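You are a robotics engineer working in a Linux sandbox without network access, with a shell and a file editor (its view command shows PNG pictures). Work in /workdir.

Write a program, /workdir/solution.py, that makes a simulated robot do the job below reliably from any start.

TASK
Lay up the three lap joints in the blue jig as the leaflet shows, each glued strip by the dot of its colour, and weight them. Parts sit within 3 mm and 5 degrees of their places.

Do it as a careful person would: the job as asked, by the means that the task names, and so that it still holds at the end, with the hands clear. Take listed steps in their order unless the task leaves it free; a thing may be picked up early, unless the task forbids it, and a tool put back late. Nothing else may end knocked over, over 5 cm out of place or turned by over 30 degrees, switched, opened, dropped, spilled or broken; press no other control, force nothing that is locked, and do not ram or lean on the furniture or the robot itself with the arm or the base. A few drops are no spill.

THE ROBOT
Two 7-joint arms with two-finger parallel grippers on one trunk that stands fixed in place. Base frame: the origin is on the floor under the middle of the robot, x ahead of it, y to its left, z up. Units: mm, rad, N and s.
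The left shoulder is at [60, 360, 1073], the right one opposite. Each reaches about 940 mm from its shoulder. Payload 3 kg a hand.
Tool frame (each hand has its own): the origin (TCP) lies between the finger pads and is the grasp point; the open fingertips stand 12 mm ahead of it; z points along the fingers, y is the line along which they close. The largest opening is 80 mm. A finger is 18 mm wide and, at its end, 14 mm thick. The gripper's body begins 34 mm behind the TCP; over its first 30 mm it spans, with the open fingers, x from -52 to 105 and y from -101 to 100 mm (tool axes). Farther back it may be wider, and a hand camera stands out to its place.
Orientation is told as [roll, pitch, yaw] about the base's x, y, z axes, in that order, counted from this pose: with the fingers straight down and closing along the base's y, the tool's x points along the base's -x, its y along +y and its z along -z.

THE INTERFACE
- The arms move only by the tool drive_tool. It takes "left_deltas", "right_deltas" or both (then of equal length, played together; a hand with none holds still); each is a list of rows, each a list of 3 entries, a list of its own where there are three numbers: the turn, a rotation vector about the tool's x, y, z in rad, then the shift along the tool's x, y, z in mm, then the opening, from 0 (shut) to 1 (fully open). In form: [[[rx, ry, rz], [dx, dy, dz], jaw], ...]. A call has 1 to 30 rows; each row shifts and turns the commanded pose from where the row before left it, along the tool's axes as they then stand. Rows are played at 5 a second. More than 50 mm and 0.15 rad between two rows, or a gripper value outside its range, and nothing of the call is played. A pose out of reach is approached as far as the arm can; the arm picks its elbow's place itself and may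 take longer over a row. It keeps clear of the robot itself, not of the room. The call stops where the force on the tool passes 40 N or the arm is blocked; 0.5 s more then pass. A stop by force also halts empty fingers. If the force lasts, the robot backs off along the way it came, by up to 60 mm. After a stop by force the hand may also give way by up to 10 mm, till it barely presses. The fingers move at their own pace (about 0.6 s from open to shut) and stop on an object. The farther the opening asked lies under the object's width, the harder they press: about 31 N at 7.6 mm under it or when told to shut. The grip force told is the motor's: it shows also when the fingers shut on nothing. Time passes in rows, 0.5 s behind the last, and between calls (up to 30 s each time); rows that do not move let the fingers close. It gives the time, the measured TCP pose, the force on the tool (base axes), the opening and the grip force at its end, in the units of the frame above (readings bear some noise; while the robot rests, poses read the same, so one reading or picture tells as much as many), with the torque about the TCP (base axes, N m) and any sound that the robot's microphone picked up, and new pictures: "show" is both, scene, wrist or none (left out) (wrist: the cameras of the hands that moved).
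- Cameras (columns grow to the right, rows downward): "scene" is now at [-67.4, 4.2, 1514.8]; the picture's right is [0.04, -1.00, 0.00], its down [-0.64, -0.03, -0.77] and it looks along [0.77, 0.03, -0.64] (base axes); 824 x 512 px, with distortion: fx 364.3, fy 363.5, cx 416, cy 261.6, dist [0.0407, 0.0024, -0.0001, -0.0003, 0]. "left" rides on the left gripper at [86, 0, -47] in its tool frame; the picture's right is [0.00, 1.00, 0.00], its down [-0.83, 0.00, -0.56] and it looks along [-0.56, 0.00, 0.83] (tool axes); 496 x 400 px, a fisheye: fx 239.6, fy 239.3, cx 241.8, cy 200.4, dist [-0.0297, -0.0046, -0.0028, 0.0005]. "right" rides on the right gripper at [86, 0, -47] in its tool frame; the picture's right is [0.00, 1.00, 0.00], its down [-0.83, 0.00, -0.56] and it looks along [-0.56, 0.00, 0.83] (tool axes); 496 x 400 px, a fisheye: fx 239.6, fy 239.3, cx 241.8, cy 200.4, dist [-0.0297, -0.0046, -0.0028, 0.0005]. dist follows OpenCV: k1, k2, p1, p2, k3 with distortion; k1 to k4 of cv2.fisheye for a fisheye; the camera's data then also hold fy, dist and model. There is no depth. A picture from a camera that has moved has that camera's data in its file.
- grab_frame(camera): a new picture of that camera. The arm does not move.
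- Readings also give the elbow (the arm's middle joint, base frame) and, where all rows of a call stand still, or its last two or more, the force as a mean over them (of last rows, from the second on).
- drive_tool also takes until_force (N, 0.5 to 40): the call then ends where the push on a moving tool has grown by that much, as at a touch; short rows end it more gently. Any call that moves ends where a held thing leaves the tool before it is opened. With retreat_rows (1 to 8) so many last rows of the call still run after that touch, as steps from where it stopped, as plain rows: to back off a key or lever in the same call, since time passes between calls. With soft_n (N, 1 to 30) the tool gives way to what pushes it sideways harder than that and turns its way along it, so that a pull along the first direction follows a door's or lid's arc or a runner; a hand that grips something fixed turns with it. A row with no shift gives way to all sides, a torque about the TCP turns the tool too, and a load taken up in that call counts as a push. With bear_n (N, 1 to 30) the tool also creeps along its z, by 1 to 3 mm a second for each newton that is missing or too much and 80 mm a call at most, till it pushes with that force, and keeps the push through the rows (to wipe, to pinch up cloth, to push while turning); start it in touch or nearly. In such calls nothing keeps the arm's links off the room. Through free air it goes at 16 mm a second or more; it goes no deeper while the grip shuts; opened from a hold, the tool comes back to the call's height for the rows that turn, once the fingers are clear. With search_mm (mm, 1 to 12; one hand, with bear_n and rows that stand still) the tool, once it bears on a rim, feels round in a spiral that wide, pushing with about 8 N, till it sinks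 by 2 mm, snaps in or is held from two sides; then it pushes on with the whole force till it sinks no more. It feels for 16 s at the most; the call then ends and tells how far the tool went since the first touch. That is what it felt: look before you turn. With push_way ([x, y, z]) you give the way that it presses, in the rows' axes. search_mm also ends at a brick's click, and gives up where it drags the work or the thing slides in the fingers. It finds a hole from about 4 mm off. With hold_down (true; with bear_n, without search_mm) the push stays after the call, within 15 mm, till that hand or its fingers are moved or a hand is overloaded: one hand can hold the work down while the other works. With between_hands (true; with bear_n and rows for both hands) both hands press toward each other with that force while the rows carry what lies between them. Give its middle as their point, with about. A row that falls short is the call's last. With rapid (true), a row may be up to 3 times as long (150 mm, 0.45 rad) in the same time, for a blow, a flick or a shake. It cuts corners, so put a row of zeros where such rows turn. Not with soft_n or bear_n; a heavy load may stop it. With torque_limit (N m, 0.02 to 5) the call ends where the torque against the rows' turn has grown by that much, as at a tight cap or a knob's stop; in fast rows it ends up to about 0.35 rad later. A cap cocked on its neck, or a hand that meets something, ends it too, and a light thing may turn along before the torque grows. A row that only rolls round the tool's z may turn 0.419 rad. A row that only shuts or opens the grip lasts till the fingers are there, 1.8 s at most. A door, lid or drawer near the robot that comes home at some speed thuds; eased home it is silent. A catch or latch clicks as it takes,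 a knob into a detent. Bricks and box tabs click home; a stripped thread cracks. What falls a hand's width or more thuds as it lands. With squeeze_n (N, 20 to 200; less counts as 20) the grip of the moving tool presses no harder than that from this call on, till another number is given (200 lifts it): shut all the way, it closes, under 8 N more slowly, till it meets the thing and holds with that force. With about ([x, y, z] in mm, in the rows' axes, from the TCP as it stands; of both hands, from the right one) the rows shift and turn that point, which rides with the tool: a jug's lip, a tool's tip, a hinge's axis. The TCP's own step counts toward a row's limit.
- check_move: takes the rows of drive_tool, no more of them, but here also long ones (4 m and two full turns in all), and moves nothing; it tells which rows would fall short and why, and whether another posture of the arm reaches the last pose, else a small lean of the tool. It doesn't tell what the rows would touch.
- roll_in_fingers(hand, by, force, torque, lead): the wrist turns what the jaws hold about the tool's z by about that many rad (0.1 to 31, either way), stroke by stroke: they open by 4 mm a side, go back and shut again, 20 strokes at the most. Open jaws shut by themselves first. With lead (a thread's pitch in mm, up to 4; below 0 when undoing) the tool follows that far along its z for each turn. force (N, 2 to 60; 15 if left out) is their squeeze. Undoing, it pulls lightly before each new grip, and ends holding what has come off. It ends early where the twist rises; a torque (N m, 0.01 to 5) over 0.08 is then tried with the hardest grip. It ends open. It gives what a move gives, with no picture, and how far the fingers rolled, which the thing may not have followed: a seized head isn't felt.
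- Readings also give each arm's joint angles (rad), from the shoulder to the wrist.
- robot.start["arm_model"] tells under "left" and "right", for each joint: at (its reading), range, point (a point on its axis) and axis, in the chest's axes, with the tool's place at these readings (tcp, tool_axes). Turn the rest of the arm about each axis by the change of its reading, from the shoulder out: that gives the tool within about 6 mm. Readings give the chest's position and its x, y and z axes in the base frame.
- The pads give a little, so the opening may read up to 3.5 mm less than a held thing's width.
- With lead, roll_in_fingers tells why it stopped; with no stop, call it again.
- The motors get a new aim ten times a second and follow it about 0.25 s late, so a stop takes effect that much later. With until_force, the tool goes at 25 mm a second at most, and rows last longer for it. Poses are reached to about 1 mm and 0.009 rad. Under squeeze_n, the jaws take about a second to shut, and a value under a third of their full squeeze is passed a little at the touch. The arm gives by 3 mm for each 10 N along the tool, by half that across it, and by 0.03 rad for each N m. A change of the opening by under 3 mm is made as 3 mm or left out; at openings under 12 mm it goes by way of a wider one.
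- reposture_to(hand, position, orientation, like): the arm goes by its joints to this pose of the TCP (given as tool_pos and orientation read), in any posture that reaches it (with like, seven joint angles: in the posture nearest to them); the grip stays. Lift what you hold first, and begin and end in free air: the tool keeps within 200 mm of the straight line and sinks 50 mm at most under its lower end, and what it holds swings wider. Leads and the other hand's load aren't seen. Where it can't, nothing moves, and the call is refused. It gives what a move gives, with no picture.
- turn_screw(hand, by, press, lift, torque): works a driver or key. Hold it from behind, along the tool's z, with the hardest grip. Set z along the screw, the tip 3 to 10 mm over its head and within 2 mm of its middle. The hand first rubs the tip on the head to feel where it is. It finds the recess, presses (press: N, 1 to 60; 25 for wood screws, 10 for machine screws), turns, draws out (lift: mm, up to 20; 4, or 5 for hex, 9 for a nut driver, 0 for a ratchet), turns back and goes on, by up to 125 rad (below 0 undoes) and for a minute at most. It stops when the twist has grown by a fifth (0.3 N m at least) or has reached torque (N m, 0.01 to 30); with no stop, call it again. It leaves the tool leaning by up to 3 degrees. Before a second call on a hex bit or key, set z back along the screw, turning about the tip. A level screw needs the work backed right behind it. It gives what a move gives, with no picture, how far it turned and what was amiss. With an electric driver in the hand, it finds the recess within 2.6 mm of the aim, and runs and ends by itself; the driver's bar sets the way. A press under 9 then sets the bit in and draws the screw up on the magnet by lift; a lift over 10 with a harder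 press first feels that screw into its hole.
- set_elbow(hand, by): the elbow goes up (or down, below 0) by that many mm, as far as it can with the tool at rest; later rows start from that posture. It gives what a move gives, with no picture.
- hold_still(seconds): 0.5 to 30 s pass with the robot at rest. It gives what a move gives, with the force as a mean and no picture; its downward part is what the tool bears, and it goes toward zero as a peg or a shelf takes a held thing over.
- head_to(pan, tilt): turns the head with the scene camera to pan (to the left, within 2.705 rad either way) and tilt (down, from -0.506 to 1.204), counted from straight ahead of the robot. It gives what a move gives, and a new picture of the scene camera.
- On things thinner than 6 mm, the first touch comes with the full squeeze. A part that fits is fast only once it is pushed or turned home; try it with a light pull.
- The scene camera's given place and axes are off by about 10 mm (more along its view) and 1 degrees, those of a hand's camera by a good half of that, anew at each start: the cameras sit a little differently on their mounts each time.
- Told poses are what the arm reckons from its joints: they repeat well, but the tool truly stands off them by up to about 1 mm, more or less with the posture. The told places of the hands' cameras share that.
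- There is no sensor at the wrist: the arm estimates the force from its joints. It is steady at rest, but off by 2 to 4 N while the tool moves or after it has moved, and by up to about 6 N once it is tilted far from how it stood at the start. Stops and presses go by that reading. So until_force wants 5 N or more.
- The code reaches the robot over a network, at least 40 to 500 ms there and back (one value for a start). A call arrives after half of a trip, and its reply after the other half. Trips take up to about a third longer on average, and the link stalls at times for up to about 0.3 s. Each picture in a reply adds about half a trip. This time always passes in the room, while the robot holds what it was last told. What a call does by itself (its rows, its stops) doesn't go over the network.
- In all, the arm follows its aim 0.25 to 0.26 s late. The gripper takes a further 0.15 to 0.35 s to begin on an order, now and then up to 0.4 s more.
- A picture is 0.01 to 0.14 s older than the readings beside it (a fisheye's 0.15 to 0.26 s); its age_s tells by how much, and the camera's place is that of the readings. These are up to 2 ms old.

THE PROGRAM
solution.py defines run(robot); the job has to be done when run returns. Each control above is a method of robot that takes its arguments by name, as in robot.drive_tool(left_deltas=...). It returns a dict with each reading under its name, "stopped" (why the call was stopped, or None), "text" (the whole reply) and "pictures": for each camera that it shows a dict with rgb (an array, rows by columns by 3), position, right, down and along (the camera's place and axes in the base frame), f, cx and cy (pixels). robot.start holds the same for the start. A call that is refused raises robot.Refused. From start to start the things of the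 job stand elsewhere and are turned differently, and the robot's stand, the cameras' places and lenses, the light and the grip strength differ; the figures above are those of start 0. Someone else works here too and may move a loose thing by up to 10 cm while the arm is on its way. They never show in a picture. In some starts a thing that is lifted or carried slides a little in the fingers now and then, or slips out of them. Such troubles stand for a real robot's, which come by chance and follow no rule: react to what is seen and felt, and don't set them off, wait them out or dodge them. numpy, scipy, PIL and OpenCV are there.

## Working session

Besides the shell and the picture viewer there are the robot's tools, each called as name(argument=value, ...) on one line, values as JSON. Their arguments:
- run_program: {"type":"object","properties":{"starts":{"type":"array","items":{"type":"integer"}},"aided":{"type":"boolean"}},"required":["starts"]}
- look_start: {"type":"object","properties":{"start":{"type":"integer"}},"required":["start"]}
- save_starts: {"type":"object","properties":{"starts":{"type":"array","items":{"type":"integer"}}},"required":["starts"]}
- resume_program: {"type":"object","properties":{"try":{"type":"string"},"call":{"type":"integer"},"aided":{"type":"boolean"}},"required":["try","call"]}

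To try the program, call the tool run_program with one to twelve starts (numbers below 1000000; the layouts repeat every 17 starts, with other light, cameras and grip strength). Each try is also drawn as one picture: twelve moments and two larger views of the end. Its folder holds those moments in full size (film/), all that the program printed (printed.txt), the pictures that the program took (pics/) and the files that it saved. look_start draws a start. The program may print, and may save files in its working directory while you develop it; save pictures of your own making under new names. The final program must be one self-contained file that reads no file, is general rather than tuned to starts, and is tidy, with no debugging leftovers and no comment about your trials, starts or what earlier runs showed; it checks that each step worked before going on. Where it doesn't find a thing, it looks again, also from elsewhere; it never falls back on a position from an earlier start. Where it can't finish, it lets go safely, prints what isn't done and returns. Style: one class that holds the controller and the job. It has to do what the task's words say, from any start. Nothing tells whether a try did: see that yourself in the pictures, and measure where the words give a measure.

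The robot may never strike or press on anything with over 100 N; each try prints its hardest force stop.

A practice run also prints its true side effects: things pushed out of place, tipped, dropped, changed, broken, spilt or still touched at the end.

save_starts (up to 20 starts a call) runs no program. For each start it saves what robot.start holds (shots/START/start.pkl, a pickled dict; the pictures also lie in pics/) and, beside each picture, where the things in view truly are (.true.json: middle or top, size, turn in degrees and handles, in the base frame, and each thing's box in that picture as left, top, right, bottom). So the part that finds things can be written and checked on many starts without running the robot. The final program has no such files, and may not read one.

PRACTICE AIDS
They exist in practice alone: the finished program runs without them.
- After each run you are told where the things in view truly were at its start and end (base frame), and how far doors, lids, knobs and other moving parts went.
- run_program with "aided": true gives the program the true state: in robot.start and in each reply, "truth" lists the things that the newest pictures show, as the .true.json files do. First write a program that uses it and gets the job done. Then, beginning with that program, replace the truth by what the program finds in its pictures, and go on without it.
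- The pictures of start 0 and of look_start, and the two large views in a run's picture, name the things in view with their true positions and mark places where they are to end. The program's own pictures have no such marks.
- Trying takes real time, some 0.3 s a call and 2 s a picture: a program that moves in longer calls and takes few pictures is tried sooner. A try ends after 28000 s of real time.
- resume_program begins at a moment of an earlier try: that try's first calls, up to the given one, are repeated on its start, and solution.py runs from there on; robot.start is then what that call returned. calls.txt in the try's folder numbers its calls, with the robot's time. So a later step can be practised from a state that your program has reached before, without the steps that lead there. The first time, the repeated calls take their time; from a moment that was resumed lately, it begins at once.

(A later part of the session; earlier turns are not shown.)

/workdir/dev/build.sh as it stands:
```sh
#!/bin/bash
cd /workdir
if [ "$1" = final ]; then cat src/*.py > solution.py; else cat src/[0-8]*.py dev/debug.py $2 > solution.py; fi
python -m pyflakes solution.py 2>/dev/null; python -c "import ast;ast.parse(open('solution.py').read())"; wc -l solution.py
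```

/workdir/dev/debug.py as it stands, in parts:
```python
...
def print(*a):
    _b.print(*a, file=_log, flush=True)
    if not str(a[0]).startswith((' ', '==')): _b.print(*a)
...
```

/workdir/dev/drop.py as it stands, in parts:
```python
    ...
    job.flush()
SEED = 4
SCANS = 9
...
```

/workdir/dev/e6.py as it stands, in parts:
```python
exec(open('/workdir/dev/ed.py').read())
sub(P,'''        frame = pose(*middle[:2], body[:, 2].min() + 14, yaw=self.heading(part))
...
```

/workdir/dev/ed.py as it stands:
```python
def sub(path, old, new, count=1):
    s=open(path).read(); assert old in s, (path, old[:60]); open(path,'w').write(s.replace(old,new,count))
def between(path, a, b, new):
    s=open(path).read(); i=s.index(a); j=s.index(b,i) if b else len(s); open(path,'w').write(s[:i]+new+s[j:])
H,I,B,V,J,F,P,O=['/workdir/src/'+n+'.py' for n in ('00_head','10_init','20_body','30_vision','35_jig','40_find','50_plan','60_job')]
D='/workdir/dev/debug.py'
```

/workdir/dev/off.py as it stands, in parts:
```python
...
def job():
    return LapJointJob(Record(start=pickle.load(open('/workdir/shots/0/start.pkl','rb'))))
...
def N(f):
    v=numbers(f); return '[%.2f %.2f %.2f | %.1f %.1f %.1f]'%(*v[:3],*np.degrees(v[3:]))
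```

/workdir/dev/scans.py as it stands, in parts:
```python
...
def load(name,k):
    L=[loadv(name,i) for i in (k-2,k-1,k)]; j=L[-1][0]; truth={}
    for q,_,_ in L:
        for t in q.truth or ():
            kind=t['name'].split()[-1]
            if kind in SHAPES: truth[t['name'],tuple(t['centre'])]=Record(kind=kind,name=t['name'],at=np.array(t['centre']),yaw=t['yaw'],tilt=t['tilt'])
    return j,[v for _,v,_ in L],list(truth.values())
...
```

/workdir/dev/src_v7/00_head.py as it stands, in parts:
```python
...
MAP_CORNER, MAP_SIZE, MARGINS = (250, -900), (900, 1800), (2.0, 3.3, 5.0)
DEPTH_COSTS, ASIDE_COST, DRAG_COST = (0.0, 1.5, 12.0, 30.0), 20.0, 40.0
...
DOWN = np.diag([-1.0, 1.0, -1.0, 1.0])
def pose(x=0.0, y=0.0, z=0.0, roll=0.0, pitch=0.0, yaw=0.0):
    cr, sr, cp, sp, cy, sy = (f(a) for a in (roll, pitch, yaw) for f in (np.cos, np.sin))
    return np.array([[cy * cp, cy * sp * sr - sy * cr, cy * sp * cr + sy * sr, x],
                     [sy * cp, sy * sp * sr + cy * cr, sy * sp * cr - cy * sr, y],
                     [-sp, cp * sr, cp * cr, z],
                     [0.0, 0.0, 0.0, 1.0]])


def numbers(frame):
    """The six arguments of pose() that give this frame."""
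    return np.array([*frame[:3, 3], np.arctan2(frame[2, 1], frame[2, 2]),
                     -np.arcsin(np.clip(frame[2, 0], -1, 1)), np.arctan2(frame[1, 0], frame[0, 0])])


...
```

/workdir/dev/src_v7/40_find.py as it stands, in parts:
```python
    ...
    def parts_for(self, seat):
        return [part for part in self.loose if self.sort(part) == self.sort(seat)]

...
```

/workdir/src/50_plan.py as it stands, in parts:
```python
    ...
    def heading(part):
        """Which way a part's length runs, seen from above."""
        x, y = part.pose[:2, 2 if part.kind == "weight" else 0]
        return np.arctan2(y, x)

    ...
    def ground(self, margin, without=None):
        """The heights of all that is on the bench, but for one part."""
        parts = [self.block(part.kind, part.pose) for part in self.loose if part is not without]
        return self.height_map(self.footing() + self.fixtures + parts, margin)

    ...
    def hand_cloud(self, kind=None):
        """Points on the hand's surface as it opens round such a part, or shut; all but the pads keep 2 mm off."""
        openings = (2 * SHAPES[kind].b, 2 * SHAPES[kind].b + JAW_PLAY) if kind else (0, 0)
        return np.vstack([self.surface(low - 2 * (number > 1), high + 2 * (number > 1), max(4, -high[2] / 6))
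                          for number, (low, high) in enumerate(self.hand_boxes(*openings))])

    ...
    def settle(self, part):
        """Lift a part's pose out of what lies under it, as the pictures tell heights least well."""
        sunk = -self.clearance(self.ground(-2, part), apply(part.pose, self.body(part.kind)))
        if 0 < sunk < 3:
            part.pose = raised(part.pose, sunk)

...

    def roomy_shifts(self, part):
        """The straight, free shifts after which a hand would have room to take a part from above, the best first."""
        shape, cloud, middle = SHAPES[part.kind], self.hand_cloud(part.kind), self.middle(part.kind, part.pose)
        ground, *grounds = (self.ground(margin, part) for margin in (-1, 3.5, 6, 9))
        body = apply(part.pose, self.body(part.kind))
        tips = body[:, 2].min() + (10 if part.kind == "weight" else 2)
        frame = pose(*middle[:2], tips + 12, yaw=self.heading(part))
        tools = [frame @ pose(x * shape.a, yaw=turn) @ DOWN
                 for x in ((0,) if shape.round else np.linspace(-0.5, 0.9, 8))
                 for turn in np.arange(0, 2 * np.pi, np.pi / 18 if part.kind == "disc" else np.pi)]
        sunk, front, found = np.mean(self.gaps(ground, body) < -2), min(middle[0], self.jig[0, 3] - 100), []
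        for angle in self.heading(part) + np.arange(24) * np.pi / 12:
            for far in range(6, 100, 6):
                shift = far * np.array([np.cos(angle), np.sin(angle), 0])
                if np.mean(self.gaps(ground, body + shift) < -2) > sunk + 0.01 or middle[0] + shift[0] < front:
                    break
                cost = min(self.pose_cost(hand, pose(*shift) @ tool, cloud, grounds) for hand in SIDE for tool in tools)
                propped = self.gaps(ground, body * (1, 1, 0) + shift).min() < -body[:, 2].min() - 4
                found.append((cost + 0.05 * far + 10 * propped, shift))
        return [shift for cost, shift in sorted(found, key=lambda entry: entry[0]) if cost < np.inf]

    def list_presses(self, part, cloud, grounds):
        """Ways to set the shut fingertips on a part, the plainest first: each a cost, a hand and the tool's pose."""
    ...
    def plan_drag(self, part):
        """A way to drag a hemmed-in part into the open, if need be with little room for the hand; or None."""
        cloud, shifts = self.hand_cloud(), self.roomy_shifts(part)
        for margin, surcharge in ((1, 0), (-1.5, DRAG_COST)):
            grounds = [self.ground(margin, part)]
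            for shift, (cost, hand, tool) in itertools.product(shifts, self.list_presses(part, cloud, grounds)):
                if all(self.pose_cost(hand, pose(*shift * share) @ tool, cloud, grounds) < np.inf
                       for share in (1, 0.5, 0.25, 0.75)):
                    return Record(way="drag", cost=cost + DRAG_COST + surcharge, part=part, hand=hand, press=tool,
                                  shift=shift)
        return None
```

resume_program(try="032_start172", call=150, aided=true)

```text
start 172: the program ran to its end; ended at 462 s after 47 calls; force stops 0; side effects: none; picture: runs/036_start172/film.png
truly, at the start (base frame, mm): bonding jig middle [704.0, -164.0, 864.0], turned -172.0 degrees; glued aluminium strip middle [763.0, 86.0, 847.0], turned -92.0 degrees; spacer disc middle [699.0, -373.0, 847.0], turned -83.0 degrees; plain aluminium strip middle [766.0, 206.0, 847.0], turned -92.0 degrees; plunger weight middle [765.0, -364.0, 873.0], turned -83.0 degrees; glued copper strip middle [651.0, 209.0, 847.0], turned -92.0 degrees; spacer disc middle [706.0, -427.0, 847.0], turned -83.0 degrees; plain copper strip middle [705.0, 88.0, 847.0], turned -92.0 degrees; plunger weight middle [772.0, -419.0, 873.0], turned -83.0 degrees; glued laminate strip middle [709.0, 207.0, 847.0], turned -92.0 degrees; spacer disc middle [713.0, -482.0, 847.0], turned -83.0 degrees; plain laminate strip middle [647.0, 89.0, 847.0], turned -92.0 degrees; plunger weight middle [779.0, -474.0, 873.0], turned -83.0 degrees; guide bar middle [647.0, -435.0, 851.0], turned -83.0 degrees; parts board middle [702.0, -428.0, 853.0], turned -83.0 degrees; leaflet middle [973.0, -205.0, 963.0], turned -85.0 degrees
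truly, at the end (base frame, mm): bonding jig middle [702.0, -103.0, 864.0], turned -173.0 degrees; glued aluminium strip middle [739.0, -48.0, 855.0], turned -173.0 degrees; spacer disc middle [622.0, -114.0, 855.0], turned 2.0 degrees; plain aluminium strip middle [766.0, 206.0, 847.0], turned -92.0 degrees; plunger weight middle [765.0, -364.0, 873.0], turned -83.0 degrees; glued copper strip middle [745.0, -98.0, 855.0], turned -173.0 degrees; spacer disc middle [615.0, -63.0, 855.0], turned 155.0 degrees; plain copper strip middle [705.0, 88.0, 847.0], turned -92.0 degrees; plunger weight middle [772.0, -419.0, 873.0], turned -83.0 degrees; glued laminate strip middle [751.0, -146.0, 855.0], turned -173.0 degrees; spacer disc middle [627.0, -163.0, 855.0], turned -59.0 degrees; plain laminate strip middle [647.0, 89.0, 847.0], turned -92.0 degrees; plunger weight middle [779.0, -474.0, 873.0], turned -83.0 degrees; guide bar middle [647.0, -435.0, 851.0], turned -83.0 degrees; parts board middle [702.0, -428.0, 853.0], turned -83.0 degrees; small dumbbell middle [675.0, -749.0, 875.0], turned -90.0 degrees
truly, parts that move: second island drawer slides from 0 (shut) to 360 (open) mm: 0 at the start, 0 to 0 on the way, 0 at the end
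laid
```

```bash
cd /workdir; for r in 035 036; do echo "--- $r"; grep -v "fit \|misfit" runs/${r}_start172/log.txt | sed 's/ sp .*\] / /' | cut -c1-190 | head -34; done; python - <<'E'
import cv2,numpy as np,glob
ims=[]
for r in ('035','036'):
    for f in sorted(glob.glob(f'/workdir/runs/{r}_start172/v*.jpg'))[:8]:
        ims.append(cv2.resize(cv2.imread(f),(372,300),interpolation=cv2.INTER_AREA))
cv2.imwrite('/workdir/dev/a.png',np.vstack([np.hstack(ims[i:i+4]) for i in range(0,16,4)]))
E
```

```text
--- 035
   t300.7 r [614.20 -67.00 888.20 | -0.3 -10.0 13.5] miss [0.1 0.1 0.1 0.  0.  0. ] F [0.6, -7.3, 2.6] w 2.8  
 pinching True
   !!set aside
   t301.6 r [614.40 -66.90 888.30 | -0.3 -10.1 13.5] miss [ 0.3  0.2  0.1  0.  -2.   0. ] F [1.0, -7.1, 2.6] w 2.8  
   t302.5 r [614.40 -66.90 888.30 | -0.3 -10.1 13.5] miss [ 0.2  0.1  0.1  0.  -2.   0. ] F [1.1, -7.1, 2.7] w 2.8  
      truth spacer disc [619.0, -66.0, 873.0] 10.0 88 [856.0, 890.0]
   !!load not seen v1 holding False
   t305.0 r [613.00 -63.70 906.60 | 0.1 -10.0 13.5] miss [-1.2  3.3 -0.5  7.   0.   1. ] F [0.2, -0.1, -1.1] w 2.8  
   t310.3 r [690.50 -454.40 885.50 | 17.6 -9.6 -1.3] miss [ 0.5  3.9 -3.1  2.7 -0.3  3.6] F [-0.9, 2.5, 0.6] w 2.8  
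   t311.4 r [689.40 -458.10 877.10 | 17.6 -9.6 -1.3] miss [ 0.4  4.2 -2.5  2.7 -0.3  3.6] F [-0.1, 1.6, 0.9] w 2.8  
   t314.1 r [689.30 -459.40 864.50 | 17.6 -9.6 -1.3] miss [0. 0. 0. 0. 0. 0.] F [-1.0, 0.9, 0.6] w 2.8 NOT THERE stopped in row 10 (right hand): the force on the tool changed by as much as w
   t315.4 r [689.30 -459.40 864.50 | 17.6 -9.6 -1.3] miss [0. 0. 0. 0. 0. 0.] F [-1.0, 0.9, 0.4] w 32.8  
   t317.2 r [689.50 -458.80 904.40 | 17.6 -9.6 -1.3] miss [ 0.2  0.6 -0.1  0.   0.   0. ] F [-1.2, 1.3, -1.5] w 32.8  
   t318.1 r [689.20 -459.20 938.50 | 17.5 -9.6 -1.3] miss [-0.1  0.2 -1.2 -2.  -1.   0. ] F [-0.7, 0.1, 0.8] w 32.8  
   t320.8 r [669.90 -458.90 1000.90 | 0.2 5.7 -0.1] miss [ 0.4 -0.1  0.1  4.   0.  -2. ] F [0.8, 1.2, -2.1] w 80.0  
   t324.1 r [603.30 -485.50 980.10 | -0.1 -17.2 17.3] miss [-0.2 -0.1 -0.7 -2.   0.   2. ] F [0.9, -0.3, 0.9] w 80.0  
   t327.5 r [684.50 -466.60 960.50 | 0.1 0.2 57.3] miss [ 0.4  0.6 -0.3  2.   3.   0. ] F [-1.5, 0.8, -0.1] w 80.0  
  detect [ 689.5 -458.8] v4 9.1s lacking []
      disc None False [694.10 -461.59 840.80 | 0.0 0.0 0.0] sup 0.94 True
== LAY disc of the silver joint
  TAKE right cost 42.7 grip [-0.51 0.00 10.44 | 0.0 5.0 0.0] spins 6 186 part [694.10 -461.59 841.29 | 0.0 -0.0 0.0]
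   t342.8 r [684.30 -466.90 960.30 | 0.0 0.1 57.1] miss [ 0.2  0.3 -0.5  0.   2.  -4. ] F [-1.4, 1.1, 0.0] w 80.0  
   t346.4 r [693.50 -461.00 929.90 | -0.2 4.9 5.8] miss [-0.1  0.6  0.4 -3.  -2.3 -3.9] F [0.4, 0.6, 0.6] w 32.4  
   t350.3 r [693.40 -460.80 873.00 | 0.0 5.0 5.9] miss [-0.2  0.8 -0.5  0.  -0.3 -1.9] F [0.5, 1.7, 1.0] w 32.4  
   t352.4 r [694.40 -462.20 863.20 | 0.0 5.0 5.9] miss [-0.2  0.4 -0.3  0.  -0.3 -1.9] F [-0.3, 2.1, 0.3] w 32.4  
   t354.9 r [694.50 -461.50 851.30 | 0.0 5.0 5.9] miss [0. 0. 0. 0. 0. 0.] F [0.3, 0.3, 0.9] w 32.4 NOT THERE stopped in row 8 (right hand): the force on the tool changed by as much as was a
   t356.1 r [694.60 -461.40 851.40 | 0.0 5.0 5.9] miss [0.1 0.1 0.1 0.  0.  0. ] F [0.7, 0.7, 1.1] w 22.4  
  taken
   t357.6 r [695.20 -461.60 869.60 | -0.1 4.9 5.9] miss [ 0.7 -0.1  0.2 -2.  -1.   0. ] F [1.2, 1.5, -2.4] w 22.4  
   t362.9 r [612.80 -65.40 889.70 | -0.1 5.0 13.6] miss [-1.5 -0.8 -0.7 -2.  -0.3  2.4] F [0.3, -0.1, 0.0] w 22.4  
      truth spacer disc [613.0, -65.0, 878.0] 65.0 180 [877.0, 880.0]
   t365.0 r [615.50 -63.20 881.40 | 0.0 4.9 13.8] miss [-0.8  0.4 -0.   0.  -1.3  4.4] F [-0.4, 1.0, 0.6] w 22.4  
      truth spacer disc [615.0, -63.0, 869.0] 65.0 180 [868.0, 871.0]
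   t369.5 r [615.40 -63.40 867.20 | 0.0 4.9 13.6] miss [0. 0. 0. 0. 0. 0.] F [-0.1, 1.6, 1.0] w 22.4 NOT THERE stopped in row 12 (right hand): the force on the tool changed by as much as was
--- 036
   t313.5 r [620.20 -169.40 1000.80 | 0.1 5.8 -0.1] miss [ 0.2  0.6  0.   2.   1.  -2. ] F [0.5, 1.0, -1.4] w 80.0  
   t316.5 r [553.70 -195.90 980.90 | 0.0 -17.4 17.2] miss [-0.3  0.7  0.1  0.  -4.   0. ] F [1.5, 1.3, 0.5] w 80.0  
   t319.9 r [635.00 -178.30 961.40 | 0.3 0.1 57.3] miss [0.4 0.1 0.6 5.  2.  0. ] F [0.2, 0.5, -0.1] w 80.0  
  detect [ 640. -170.] v3 12.7s lacking []
      disc None False [685.62 11.28 831.78 | 0.0 0.0 0.0] sup 0.89 True
== LAY disc of the silver joint
   !!no plan direct 4.7s
   !!no plan aside 4.7s
   t346.6 r [430.40 -479.80 1129.70 | 0.0 -0.1 0.0] miss [ 0.4  0.2 -0.3  0.  -2.   0. ] F [1.6, 0.8, -0.1] w 80.0  
   t349.7 l [682.60 177.50 1001.20 | 0.1 5.6 23.2] miss [-0.4 -1.1  0.4  2.  -2.   5. ] F [-0.6, -0.1, 0.3] w 80.0  
   t352.9 l [632.60 127.60 981.40 | 0.1 -17.1 40.2] miss [ 0.  -0.9  0.6  2.   2.   1. ] F [-1.1, -0.4, 1.6] w 80.0  
   t357.2 l [693.10 192.20 961.20 | -0.2 -0.1 -34.3] miss [-0.1  0.1  0.4 -3.  -2.   2. ] F [-0.7, -1.5, 1.6] w 80.0  
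  detect [701.43 186.43] v6 10.6s lacking []
      disc None False [684.67 9.30 834.14 | 0.0 0.0 -0.0] sup 0.95 True
   !!no plan direct 4.4s
   !!no plan aside 4.5s
  DRAG [-48.   0.   0.] right [684.67 15.19 844.66 | 0.0 8.6 90.0] part [684.67 9.30 834.14 | 0.0 0.0 -0.0]
   t381.3 l [430.10 479.40 1130.00 | -0.1 -0.3 0.1] miss [ 0.1 -0.6  0.  -2.  -5.   2. ] F [-0.1, -1.0, 0.9] w 80.0  
   t382.1 r [430.70 -479.60 1129.70 | -0.1 -0.0 0.1] miss [ 0.7  0.4 -0.3 -2.   0.   2. ] F [0.8, 0.2, -0.2] w 80.0  
   t388.2 r [685.90 14.60 931.40 | 0.2 8.5 90.1] miss [ 1.2 -0.6  1.4  3.  -2.   2.9] F [1.5, 1.4, 0.6] w 0.0  
   t392.5 r [684.50 16.70 858.50 | 0.2 8.5 90.1] miss [ 0.8  0.5  1.5  3.  -2.   2.9] F [1.7, -0.5, 1.0] w 0.0  
   t395.1 r [684.20 17.00 846.30 | 0.2 8.5 90.1] miss [0. 0. 0. 0. 0. 0.] F [1.2, -0.1, 1.8] w 0.0 NOT THERE stopped in row 9 (right hand): the force on the tool changed by as much as was as
   t398.3 r [636.70 17.00 846.10 | -0.1 8.3 90.1] miss [0. 0. 0. 0. 0. 0.] F [3.7, 0.2, 4.1] w 0.0 NOT THERE None 
   t399.8 r [636.10 16.50 873.70 | 0.0 8.3 90.1] miss [-0.6 -0.5 -2.4  2.   0.   0. ] F [1.1, 1.1, -1.7] w 0.0  
   t400.8 r [635.90 16.30 927.60 | -0.1 8.3 90.1] miss [-0.8 -0.7 -2.4  0.   0.   0. ] F [1.5, 1.1, -1.5] w 0.0  
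   t405.0 r [616.60 9.80 997.80 | -0.4 5.9 -0.6] miss [ -0.1   0.5  -3.   -7.    3.  -10. ] F [0.0, 1.6, -0.5] w 79.6  
   t408.2 r [550.30 -16.60 979.00 | 0.0 -17.1 17.1] miss [-0.4  0.7 -1.8  0.   2.  -1. ] F [-0.6, 0.9, 1.4] w 79.6  
   t411.6 r [630.90 0.40 958.00 | 0.3 0.5 57.2] miss [-0.4 -0.5 -2.8  5.   9.  -1. ] F [-0.5, 1.1, 0.5] w 79.6  
  detect [636.67   9.33] v9 8.7s lacking []
      disc None False [642.28 9.96 832.95 | 0.0 0.0 -4.7] sup 1.00 True
  TAKE right cost 37.9 grip [0.00 0.00 9.70 | 0.0 -0.0 0.0] spins 102 186 part [642.28 9.96 833.29 | 0.0 -0.0 -4.7]
   t427.3 r [631.10 1.10 957.90 | 0.2 0.4 57.1] miss [-0.2  0.2 -2.9  3.   7.  -3. ] F [-0.3, 1.0, 0.2] w 79.6  
   t430.1 r [642.80 9.40 926.10 | 0.4 0.3 97.3] miss [ 0.5 -0.6 -2.7  7.   5.  -0.1] F [0.0, 1.7, -0.3] w 32.8  
   t434.2 r [642.00 10.20 864.80 | -0.1 -0.1 97.1] miss [-0.3  0.2 -3.   6.7  6.7 -4.1] F [0.0, 1.0, 2.3] w 32.8  
```

View /workdir/dev/a.png

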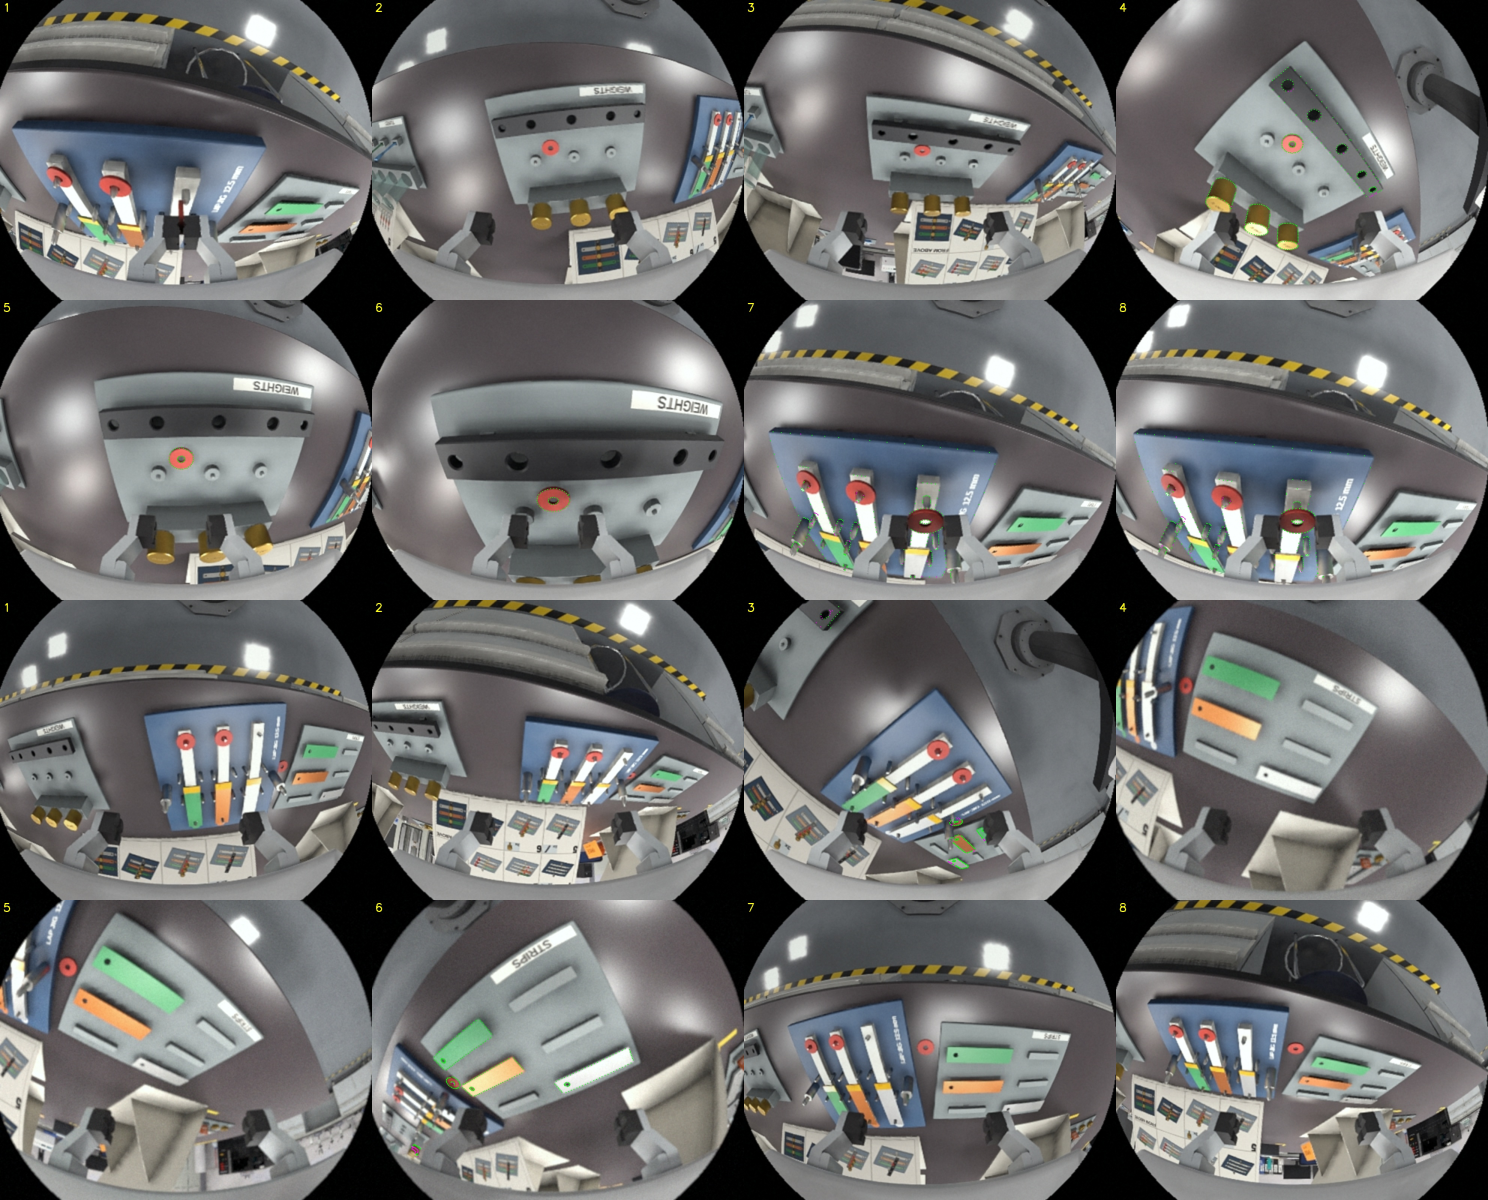

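```bash
cd /workdir/dev; cat > t52.py <<'E'
from t50 import *
j=job(); r=j.robot; vars(j).update(pickle.load(open('s172.pkl','rb'))); j.robot=r
seat=next(s for s in j.seats if not s.filled); part=j.parts_for(seat)[0]
for p in ((685.62,11.28,831.78),(684.67,9.3,834.14),(683.8,8.57,834.28),(685,10,832.9),(686,12,832.9),(684,7,832.9),(700,10,832.9),(720,12,832.9),(740,15,832.9)):
    part.pose=pose(*p); j.settle(part); t=time.time()
    sh=j.roomy_shifts(part); pr=[j.list_presses(part,j.hand_cloud(),[j.ground(m,part)]) for m in (1,-1.5)]
    d=j.plan_drag(part)
    print(N(part.pose),len(sh),[len(x) for x in pr],d and (d.cost.round(1),d.shift,N(d.press@DOWN)),'%.1fs'%(time.time()-t))
E
python t52.py
```

```text
[685.62 11.28 833.29 | 0.0 -0.0 0.0] 0 [0, 10] None 1.1s
[684.67 9.30 834.14 | 0.0 0.0 0.0] 6 [15, 66] (np.float64(52.4), array([-48.,   0.,   0.]), '[684.67 15.19 844.66 | 0.0 8.6 90.0]') 1.0s
[683.80 8.57 834.28 | 0.0 0.0 0.0] 5 [15, 73] (np.float64(52.4), array([-54.,   0.,   0.]), '[683.80 14.46 844.80 | 0.0 8.6 90.0]') 1.0s
[685.00 10.00 833.29 | 0.0 -0.0 0.0] 2 [1, 16] (np.float64(84.9), array([-72.,   0.,   0.]), '[685.00 14.80 845.29 | 0.0 -0.0 90.0]') 1.1s
[686.00 12.00 833.29 | 0.0 -0.0 0.0] 0 [0, 5] None 1.1s
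[684.00 7.00 833.29 | 0.0 -0.0 0.0] 4 [3, 12] (np.float64(48.5), array([-66.,   0.,   0.]), '[684.00 15.40 845.29 | 0.0 -0.0 90.0]') 0.9s
[700.00 10.00 833.29 | 0.0 -0.0 0.0] 2 [3, 14] (np.float64(46.9), array([-90.,   0.,   0.]), '[695.20 14.80 845.29 | 0.0 -0.0 90.0]') 0.8s
[720.00 12.00 833.29 | 0.0 -0.0 0.0] 0 [0, 11] None 1.0s
[740.00 15.00 832.90 | 0.0 0.0 0.0] 0 [0, 9] None 0.9s
```

```bash
cd /workdir; cat > /tmp/e.py <<'E'
exec(open('/workdir/dev/ed.py').read())
sub(P, '''        for angle in self.heading(part) + np.arange(24) * np.pi / 12:
            for far in range(6, 100, 6):
''', '''        walls = [numbers(wall)[5] + k * np.pi / 2 for wall, *_ in [(self.jig,)] + self.boards for k in range(4)]
        for angle in [*self.heading(part) + np.arange(24) * np.pi / 12, *walls]:
            for far in range(6, 160, 6):
''')
sub(P, '''                       for share in (1, 0.5, 0.25, 0.75)):''', '''                       for share in np.arange(8, 0, -1) / 8):''')
E
python /tmp/e.py; awk 'length>120' src/*.py; cd dev; python t52.py
```

```text
[685.62 11.28 833.29 | 0.0 -0.0 0.0] 0 [0, 10] None 1.4s
[684.67 9.30 834.14 | 0.0 0.0 0.0] 6 [15, 66] (np.float64(52.4), array([-48.,   0.,   0.]), '[684.67 15.19 844.66 | 0.0 8.6 90.0]') 1.2s
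[683.80 8.57 834.28 | 0.0 0.0 0.0] 5 [15, 73] (np.float64(52.4), array([-54.,   0.,   0.]), '[683.80 14.46 844.80 | 0.0 8.6 90.0]') 1.2s
[685.00 10.00 833.29 | 0.0 -0.0 0.0] 2 [1, 16] (np.float64(84.9), array([-72.,   0.,   0.]), '[685.00 14.80 845.29 | 0.0 -0.0 90.0]') 1.4s
[686.00 12.00 833.29 | 0.0 -0.0 0.0] 0 [0, 5] None 1.4s
[684.00 7.00 833.29 | 0.0 -0.0 0.0] 9 [3, 12] (np.float64(48.5), array([-53.98,   1.53,   0.  ]), '[684.00 15.40 845.29 | 0.0 -0.0 90.0]') 1.2s
[700.00 10.00 833.29 | 0.0 -0.0 0.0] 2 [3, 14] (np.float64(84.9), array([-90.,   0.,   0.]), '[700.00 14.80 845.29 | 0.0 -0.0 90.0]') 1.3s
[720.00 12.00 833.29 | 0.0 -0.0 0.0] 0 [0, 11] None 1.3s
[740.00 15.00 832.90 | 0.0 0.0 0.0] 1 [0, 9] (np.float64(80.1), array([-137.94,    3.92,    0.  ]), '[740.00 15.00 844.90 | 0.0 -0.0 90.0]') 1.3s
```

```bash
cd /workdir; cat > /tmp/e.py <<'E'
exec(open('/workdir/dev/ed.py').read())
sub(P, '    def roomy_shifts(self, part):', '    def roomy_shifts(self, part, room):')
sub(P, 'for margin in (-1, 3.5, 6, 9))', 'for margin in (-1, room, room + 2.5, room + 5.5))')
sub(P, '''        cloud, shifts = self.hand_cloud(), self.roomy_shifts(part)
        for margin, surcharge in ((1, 0), (-1.5, DRAG_COST)):
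            grounds = [self.ground(margin, part)]
''', '''        cloud = self.hand_cloud()
        for margin, surcharge in ((1, 0), (-1.5, DRAG_COST)):
            grounds, shifts = [self.ground(margin, part)], self.roomy_shifts(part, margin + 2.5)
''')
E
python /tmp/e.py; awk 'length>120' src/*.py; cd dev; sed -i 's/j.roomy_shifts(part)/j.roomy_shifts(part,3.5)/' t52.py; python t52.py
```

```text
[685.62 11.28 833.29 | 0.0 -0.0 0.0] 0 [0, 10] (np.float64(84.9), array([-24.,   0.,   0.]), '[685.62 16.08 845.29 | 0.0 -0.0 90.0]') 1.8s
[684.67 9.30 834.14 | 0.0 0.0 0.0] 6 [15, 66] (np.float64(52.4), array([-48.,   0.,   0.]), '[684.67 15.19 844.66 | 0.0 8.6 90.0]') 1.3s
[683.80 8.57 834.28 | 0.0 0.0 0.0] 5 [15, 73] (np.float64(52.4), array([-54.,   0.,   0.]), '[683.80 14.46 844.80 | 0.0 8.6 90.0]') 1.4s
[685.00 10.00 833.29 | 0.0 -0.0 0.0] 2 [1, 16] (np.float64(84.9), array([-30.,   0.,   0.]), '[685.00 14.80 845.29 | 0.0 -0.0 90.0]') 1.9s
[686.00 12.00 833.29 | 0.0 -0.0 0.0] 0 [0, 5] (np.float64(86.0), array([5.2, 3. , 0. ]), '[681.20 12.00 845.29 | 0.0 -0.0 105.0]') 1.8s
[684.00 7.00 833.29 | 0.0 -0.0 0.0] 9 [3, 12] (np.float64(48.5), array([-53.98,   1.53,   0.  ]), '[684.00 15.40 845.29 | 0.0 -0.0 90.0]') 1.2s
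[700.00 10.00 833.29 | 0.0 -0.0 0.0] 2 [3, 14] (np.float64(84.9), array([-41.98,   1.19,   0.  ]), '[700.00 14.80 845.29 | 0.0 -0.0 90.0]') 1.7s
[720.00 12.00 833.29 | 0.0 -0.0 0.0] 0 [0, 11] (np.float64(84.9), array([-90.,   0.,   0.]), '[720.00 16.80 845.29 | 0.0 -0.0 90.0]') 1.6s
[740.00 15.00 832.90 | 0.0 0.0 0.0] 1 [0, 9] (np.float64(80.1), array([-60.,   0.,   0.]), '[740.00 15.00 844.90 | 0.0 -0.0 90.0]') 1.6s
```

```bash
cd /workdir; cat > /tmp/e.py <<'E'
exec(open('/workdir/dev/ed.py').read())
sub(P, '''        cloud = self.hand_cloud()
        for margin, surcharge in ((1, 0), (-1.5, DRAG_COST)):
            grounds, shifts = [self.ground(margin, part)], self.roomy_shifts(part, margin + 2.5)
''', '''        cloud, shifts = self.hand_cloud(), self.roomy_shifts(part, 3.5) or self.roomy_shifts(part, MARGINS[0])
        for margin, surcharge in ((1, 0), (-1.5, DRAG_COST)):
            grounds = [self.ground(margin, part)]
''')
E
python /tmp/e.py; awk 'length>120' src/*.py; cd dev; python t52.py; cd ..; sed -i 's/^SEED = 4/SEED = 11/' dev/drop.py; dev/build.sh x dev/drop.py; cat dev/drops.py; cat dev/brief.py
```

```text
[685.62 11.28 833.29 | 0.0 -0.0 0.0] 0 [0, 10] (np.float64(84.9), array([-54.,   0.,   0.]), '[685.62 16.08 845.29 | 0.0 -0.0 90.0]') 1.7s
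[684.67 9.30 834.14 | 0.0 0.0 0.0] 6 [15, 66] (np.float64(52.4), array([-48.,   0.,   0.]), '[684.67 15.19 844.66 | 0.0 8.6 90.0]') 1.3s
[683.80 8.57 834.28 | 0.0 0.0 0.0] 5 [15, 73] (np.float64(52.4), array([-54.,   0.,   0.]), '[683.80 14.46 844.80 | 0.0 8.6 90.0]') 1.3s
[685.00 10.00 833.29 | 0.0 -0.0 0.0] 2 [1, 16] (np.float64(84.9), array([-72.,   0.,   0.]), '[685.00 14.80 845.29 | 0.0 -0.0 90.0]') 1.5s
[686.00 12.00 833.29 | 0.0 -0.0 0.0] 0 [0, 5] (np.float64(86.0), array([-83.29, -10.9 ,   0.  ]), '[681.20 12.00 845.29 | 0.0 -0.0 105.0]') 1.7s
[684.00 7.00 833.29 | 0.0 -0.0 0.0] 9 [3, 12] (np.float64(48.5), array([-53.98,   1.53,   0.  ]), '[684.00 15.40 845.29 | 0.0 -0.0 90.0]') 1.2s
[700.00 10.00 833.29 | 0.0 -0.0 0.0] 2 [3, 14] (np.float64(84.9), array([-90.,   0.,   0.]), '[700.00 14.80 845.29 | 0.0 -0.0 90.0]') 1.3s
[720.00 12.00 833.29 | 0.0 -0.0 0.0] 0 [0, 11] None 1.5s
[740.00 15.00 832.90 | 0.0 0.0 0.0] 1 [0, 9] (np.float64(80.1), array([-137.94,    3.92,    0.  ]), '[740.00 15.00 844.90 | 0.0 -0.0 90.0]') 1.2s
1716 solution.py
import sys,re,glob,os,numpy as np
runs=[r for a in sys.argv[1:] if a[0]!='-' for r in sorted(glob.glob(f'/workdir/runs/{a}*'),key=lambda r:int(r.split('start')[1]))]
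num=lambda s:[float(x) for x in re.findall(r'-?\d+\.?\d*',s)]
tot={}
for run in runs:
    print('##',os.path.basename(run)); old=set()
    for sec in re.split(r'\n(?=== LAY)',open(f'{run}/log.txt').read())[1:]:
        if not re.search('DROPPED|FAILED|held thing|!!set|!!seek|!!insp|Stopped|Traceback|GAVE',sec): continue
        L=sec.split('\n'); out=[L[0][7:].replace('of the ','').replace('on the ','').replace(' joint','').replace(' strip','')+':']; kind=[k for k in('strip','disc','bar','weight') if k in L[0]][0]; first=True
        for i,l in enumerate(L[1:],1):
            s=l.strip()
            if 'DROPPED' in l or 'held thing' in l: out.append('drop')
            elif s.startswith('TAKE F'): out.append('TAKEFAIL')
            elif s.startswith('TAKE'):
                n=num(s)
                if not first: out.append(f'take(c{n[0]:.0f} o{n[1]:.0f} z{n[3]:.1f} r{n[4]:.0f} p{n[5]:.0f})')
                first=False
            elif s.startswith('detect'):
                v=re.search(r' v(\d+) (\S+)',s); found=[]; true=[]
                for m in L[i+1:]:
                    m=m.strip()
                    if m.startswith('TRUE'): true.append((m[5:m.index('[')].replace('laminate','green').replace('copper','orange').replace('aluminium','silver'),num(m)))
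                    elif m.startswith(('strip ','disc ','bar ','weight ')): found.append((m.split('[')[0],num(m)))
                    else: break
                t=f'SCAN v{v[1]}'; used=set()
                for name,n in true:
                    hit=[k for k,(fn,f) in enumerate(found) if fn.split()[0]==name.split()[-1] and np.linalg.norm(np.array(f[:3])-n[:3])<(38 if 'weight' in name else 7)]
                    used|=set(hit); key=(name,tuple(np.rint(np.array(n[:3])/4)))
                    if key not in old or (not hit and name.split()[-1]==kind):
                        t+=f' <{name.replace(" strip ","").split()[-1] if "strip" not in name else name[:-7]} jig({n[7]:.0f},{n[8]:.0f}) z{n[2]:.0f} t{n[4]:.0f} '+(f'seen {found[hit[0]][1][6]:.2f}' if hit else 'UNSEEN')+'>'
                    old.add(key)
                if len(found)>len(used): t+=f' false{len(found)-len(used)}'
                out.append(t)
            elif s.startswith('!!') and 'no plan' not in s: out.append(s[2:40].split(' [')[0])
            elif 'NOT THERE' in l and 'force on the tool changed' not in l: out.append('STOP('+s.split('NOT THERE')[1][:100]+')')
            elif s.startswith(('lies','sunk F','DRAG')): out.append(s[:40])
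            elif s.startswith('GAVE'): out.append('GAVEUP '+('scans' if 'scans' in s else 'noplan' if 'no part' in s else s))
            elif l and not l.startswith((' ','Not done','The three')): out.append(l)
        ok='GAVE' not in sec and 'Stopped' not in sec; tot.setdefault(kind,[]).append(ok)
        if not ok or '-a' in sys.argv: print('  ',' '.join(out))
print({k:f'{sum(v)}/{len(v)}' for k,v in tot.items()})
import sys,re,glob,os
verbose='-v' in sys.argv
runs=[r for a in sys.argv[1:] if a!='-v' for r in sorted(glob.glob(f'/workdir/runs/{a}*'),key=lambda r:int(r.split('start')[1]))]
for run in runs:
    L=open(f'{run}/log.txt').read().split('\n')
    lines=['']; odd=[False]
    def add(t,o=False): lines[-1]+=t; odd[-1]|=o
    for i,l in enumerate(L):
        if l.startswith('== LAY'): lines.append(l[7:].replace('of the ','').replace('on the ','').replace(' joint','')+':'); odd.append(False)
        elif l.startswith('  TAKE') and 'FAILED' not in l:
            m=re.search(r'TAKE (\w)\w+ cost (\S+) grip \[(\S+) \S+ \S+ \| (\S+) (\S+) (\S+)\]',l); add(f' {m[1]} c{m[2]} o{float(m[3]):.0f} r{float(m[4]):.0f} p{float(m[5]):.0f} y{float(m[6]):.0f} |')
        elif 'FAILED' in l: add(' TAKEFAIL',True)
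        elif 'misfit' in l: add(' '+l.split()[1][:-1])
        elif 'NOT THERE' in l:
            touch='force on the tool changed' in l
            add(' stop' if touch else ' STOP('+l.split('NOT THERE')[1][:120]+')',not touch)
        elif 'fit ' in l and 'sup' in l and float(re.search(r'sup (\S+)',l)[1])<0.68:
            add(' <%s %s %s>'%(l.split()[0],l.split()[2],re.search(r'sup (\S+)',l)[1]),float(re.search(r'sup (\S+)',l)[1])<0.62)
        elif l.startswith('  detect'): add(' SCAN',len(lines)>1)
        elif l.startswith('  calibrated'): add(' cal'+re.search(r'res (\S+)',l)[1])
        elif l.strip().startswith('!!'): add(' '+l.strip(),True)
        elif l.strip().startswith('sunk'): add(' '+l.strip().replace('True ','').replace('False','NOT'),'False' in l)
        elif l.strip().startswith('lies'): add(' '+l.strip(),float(l.split()[1])>2.2)
        elif l and not l.startswith(' '): lines.append(l); odd.append(not l.startswith('The three'))
        if 'ound' in l and 'heard' in l: add(' SOUND',True)
    print('##',os.path.basename(run),lines[0])
    for t,o in zip(lines[1:],odd[1:]):
        if o or verbose: print('  ',t)
```

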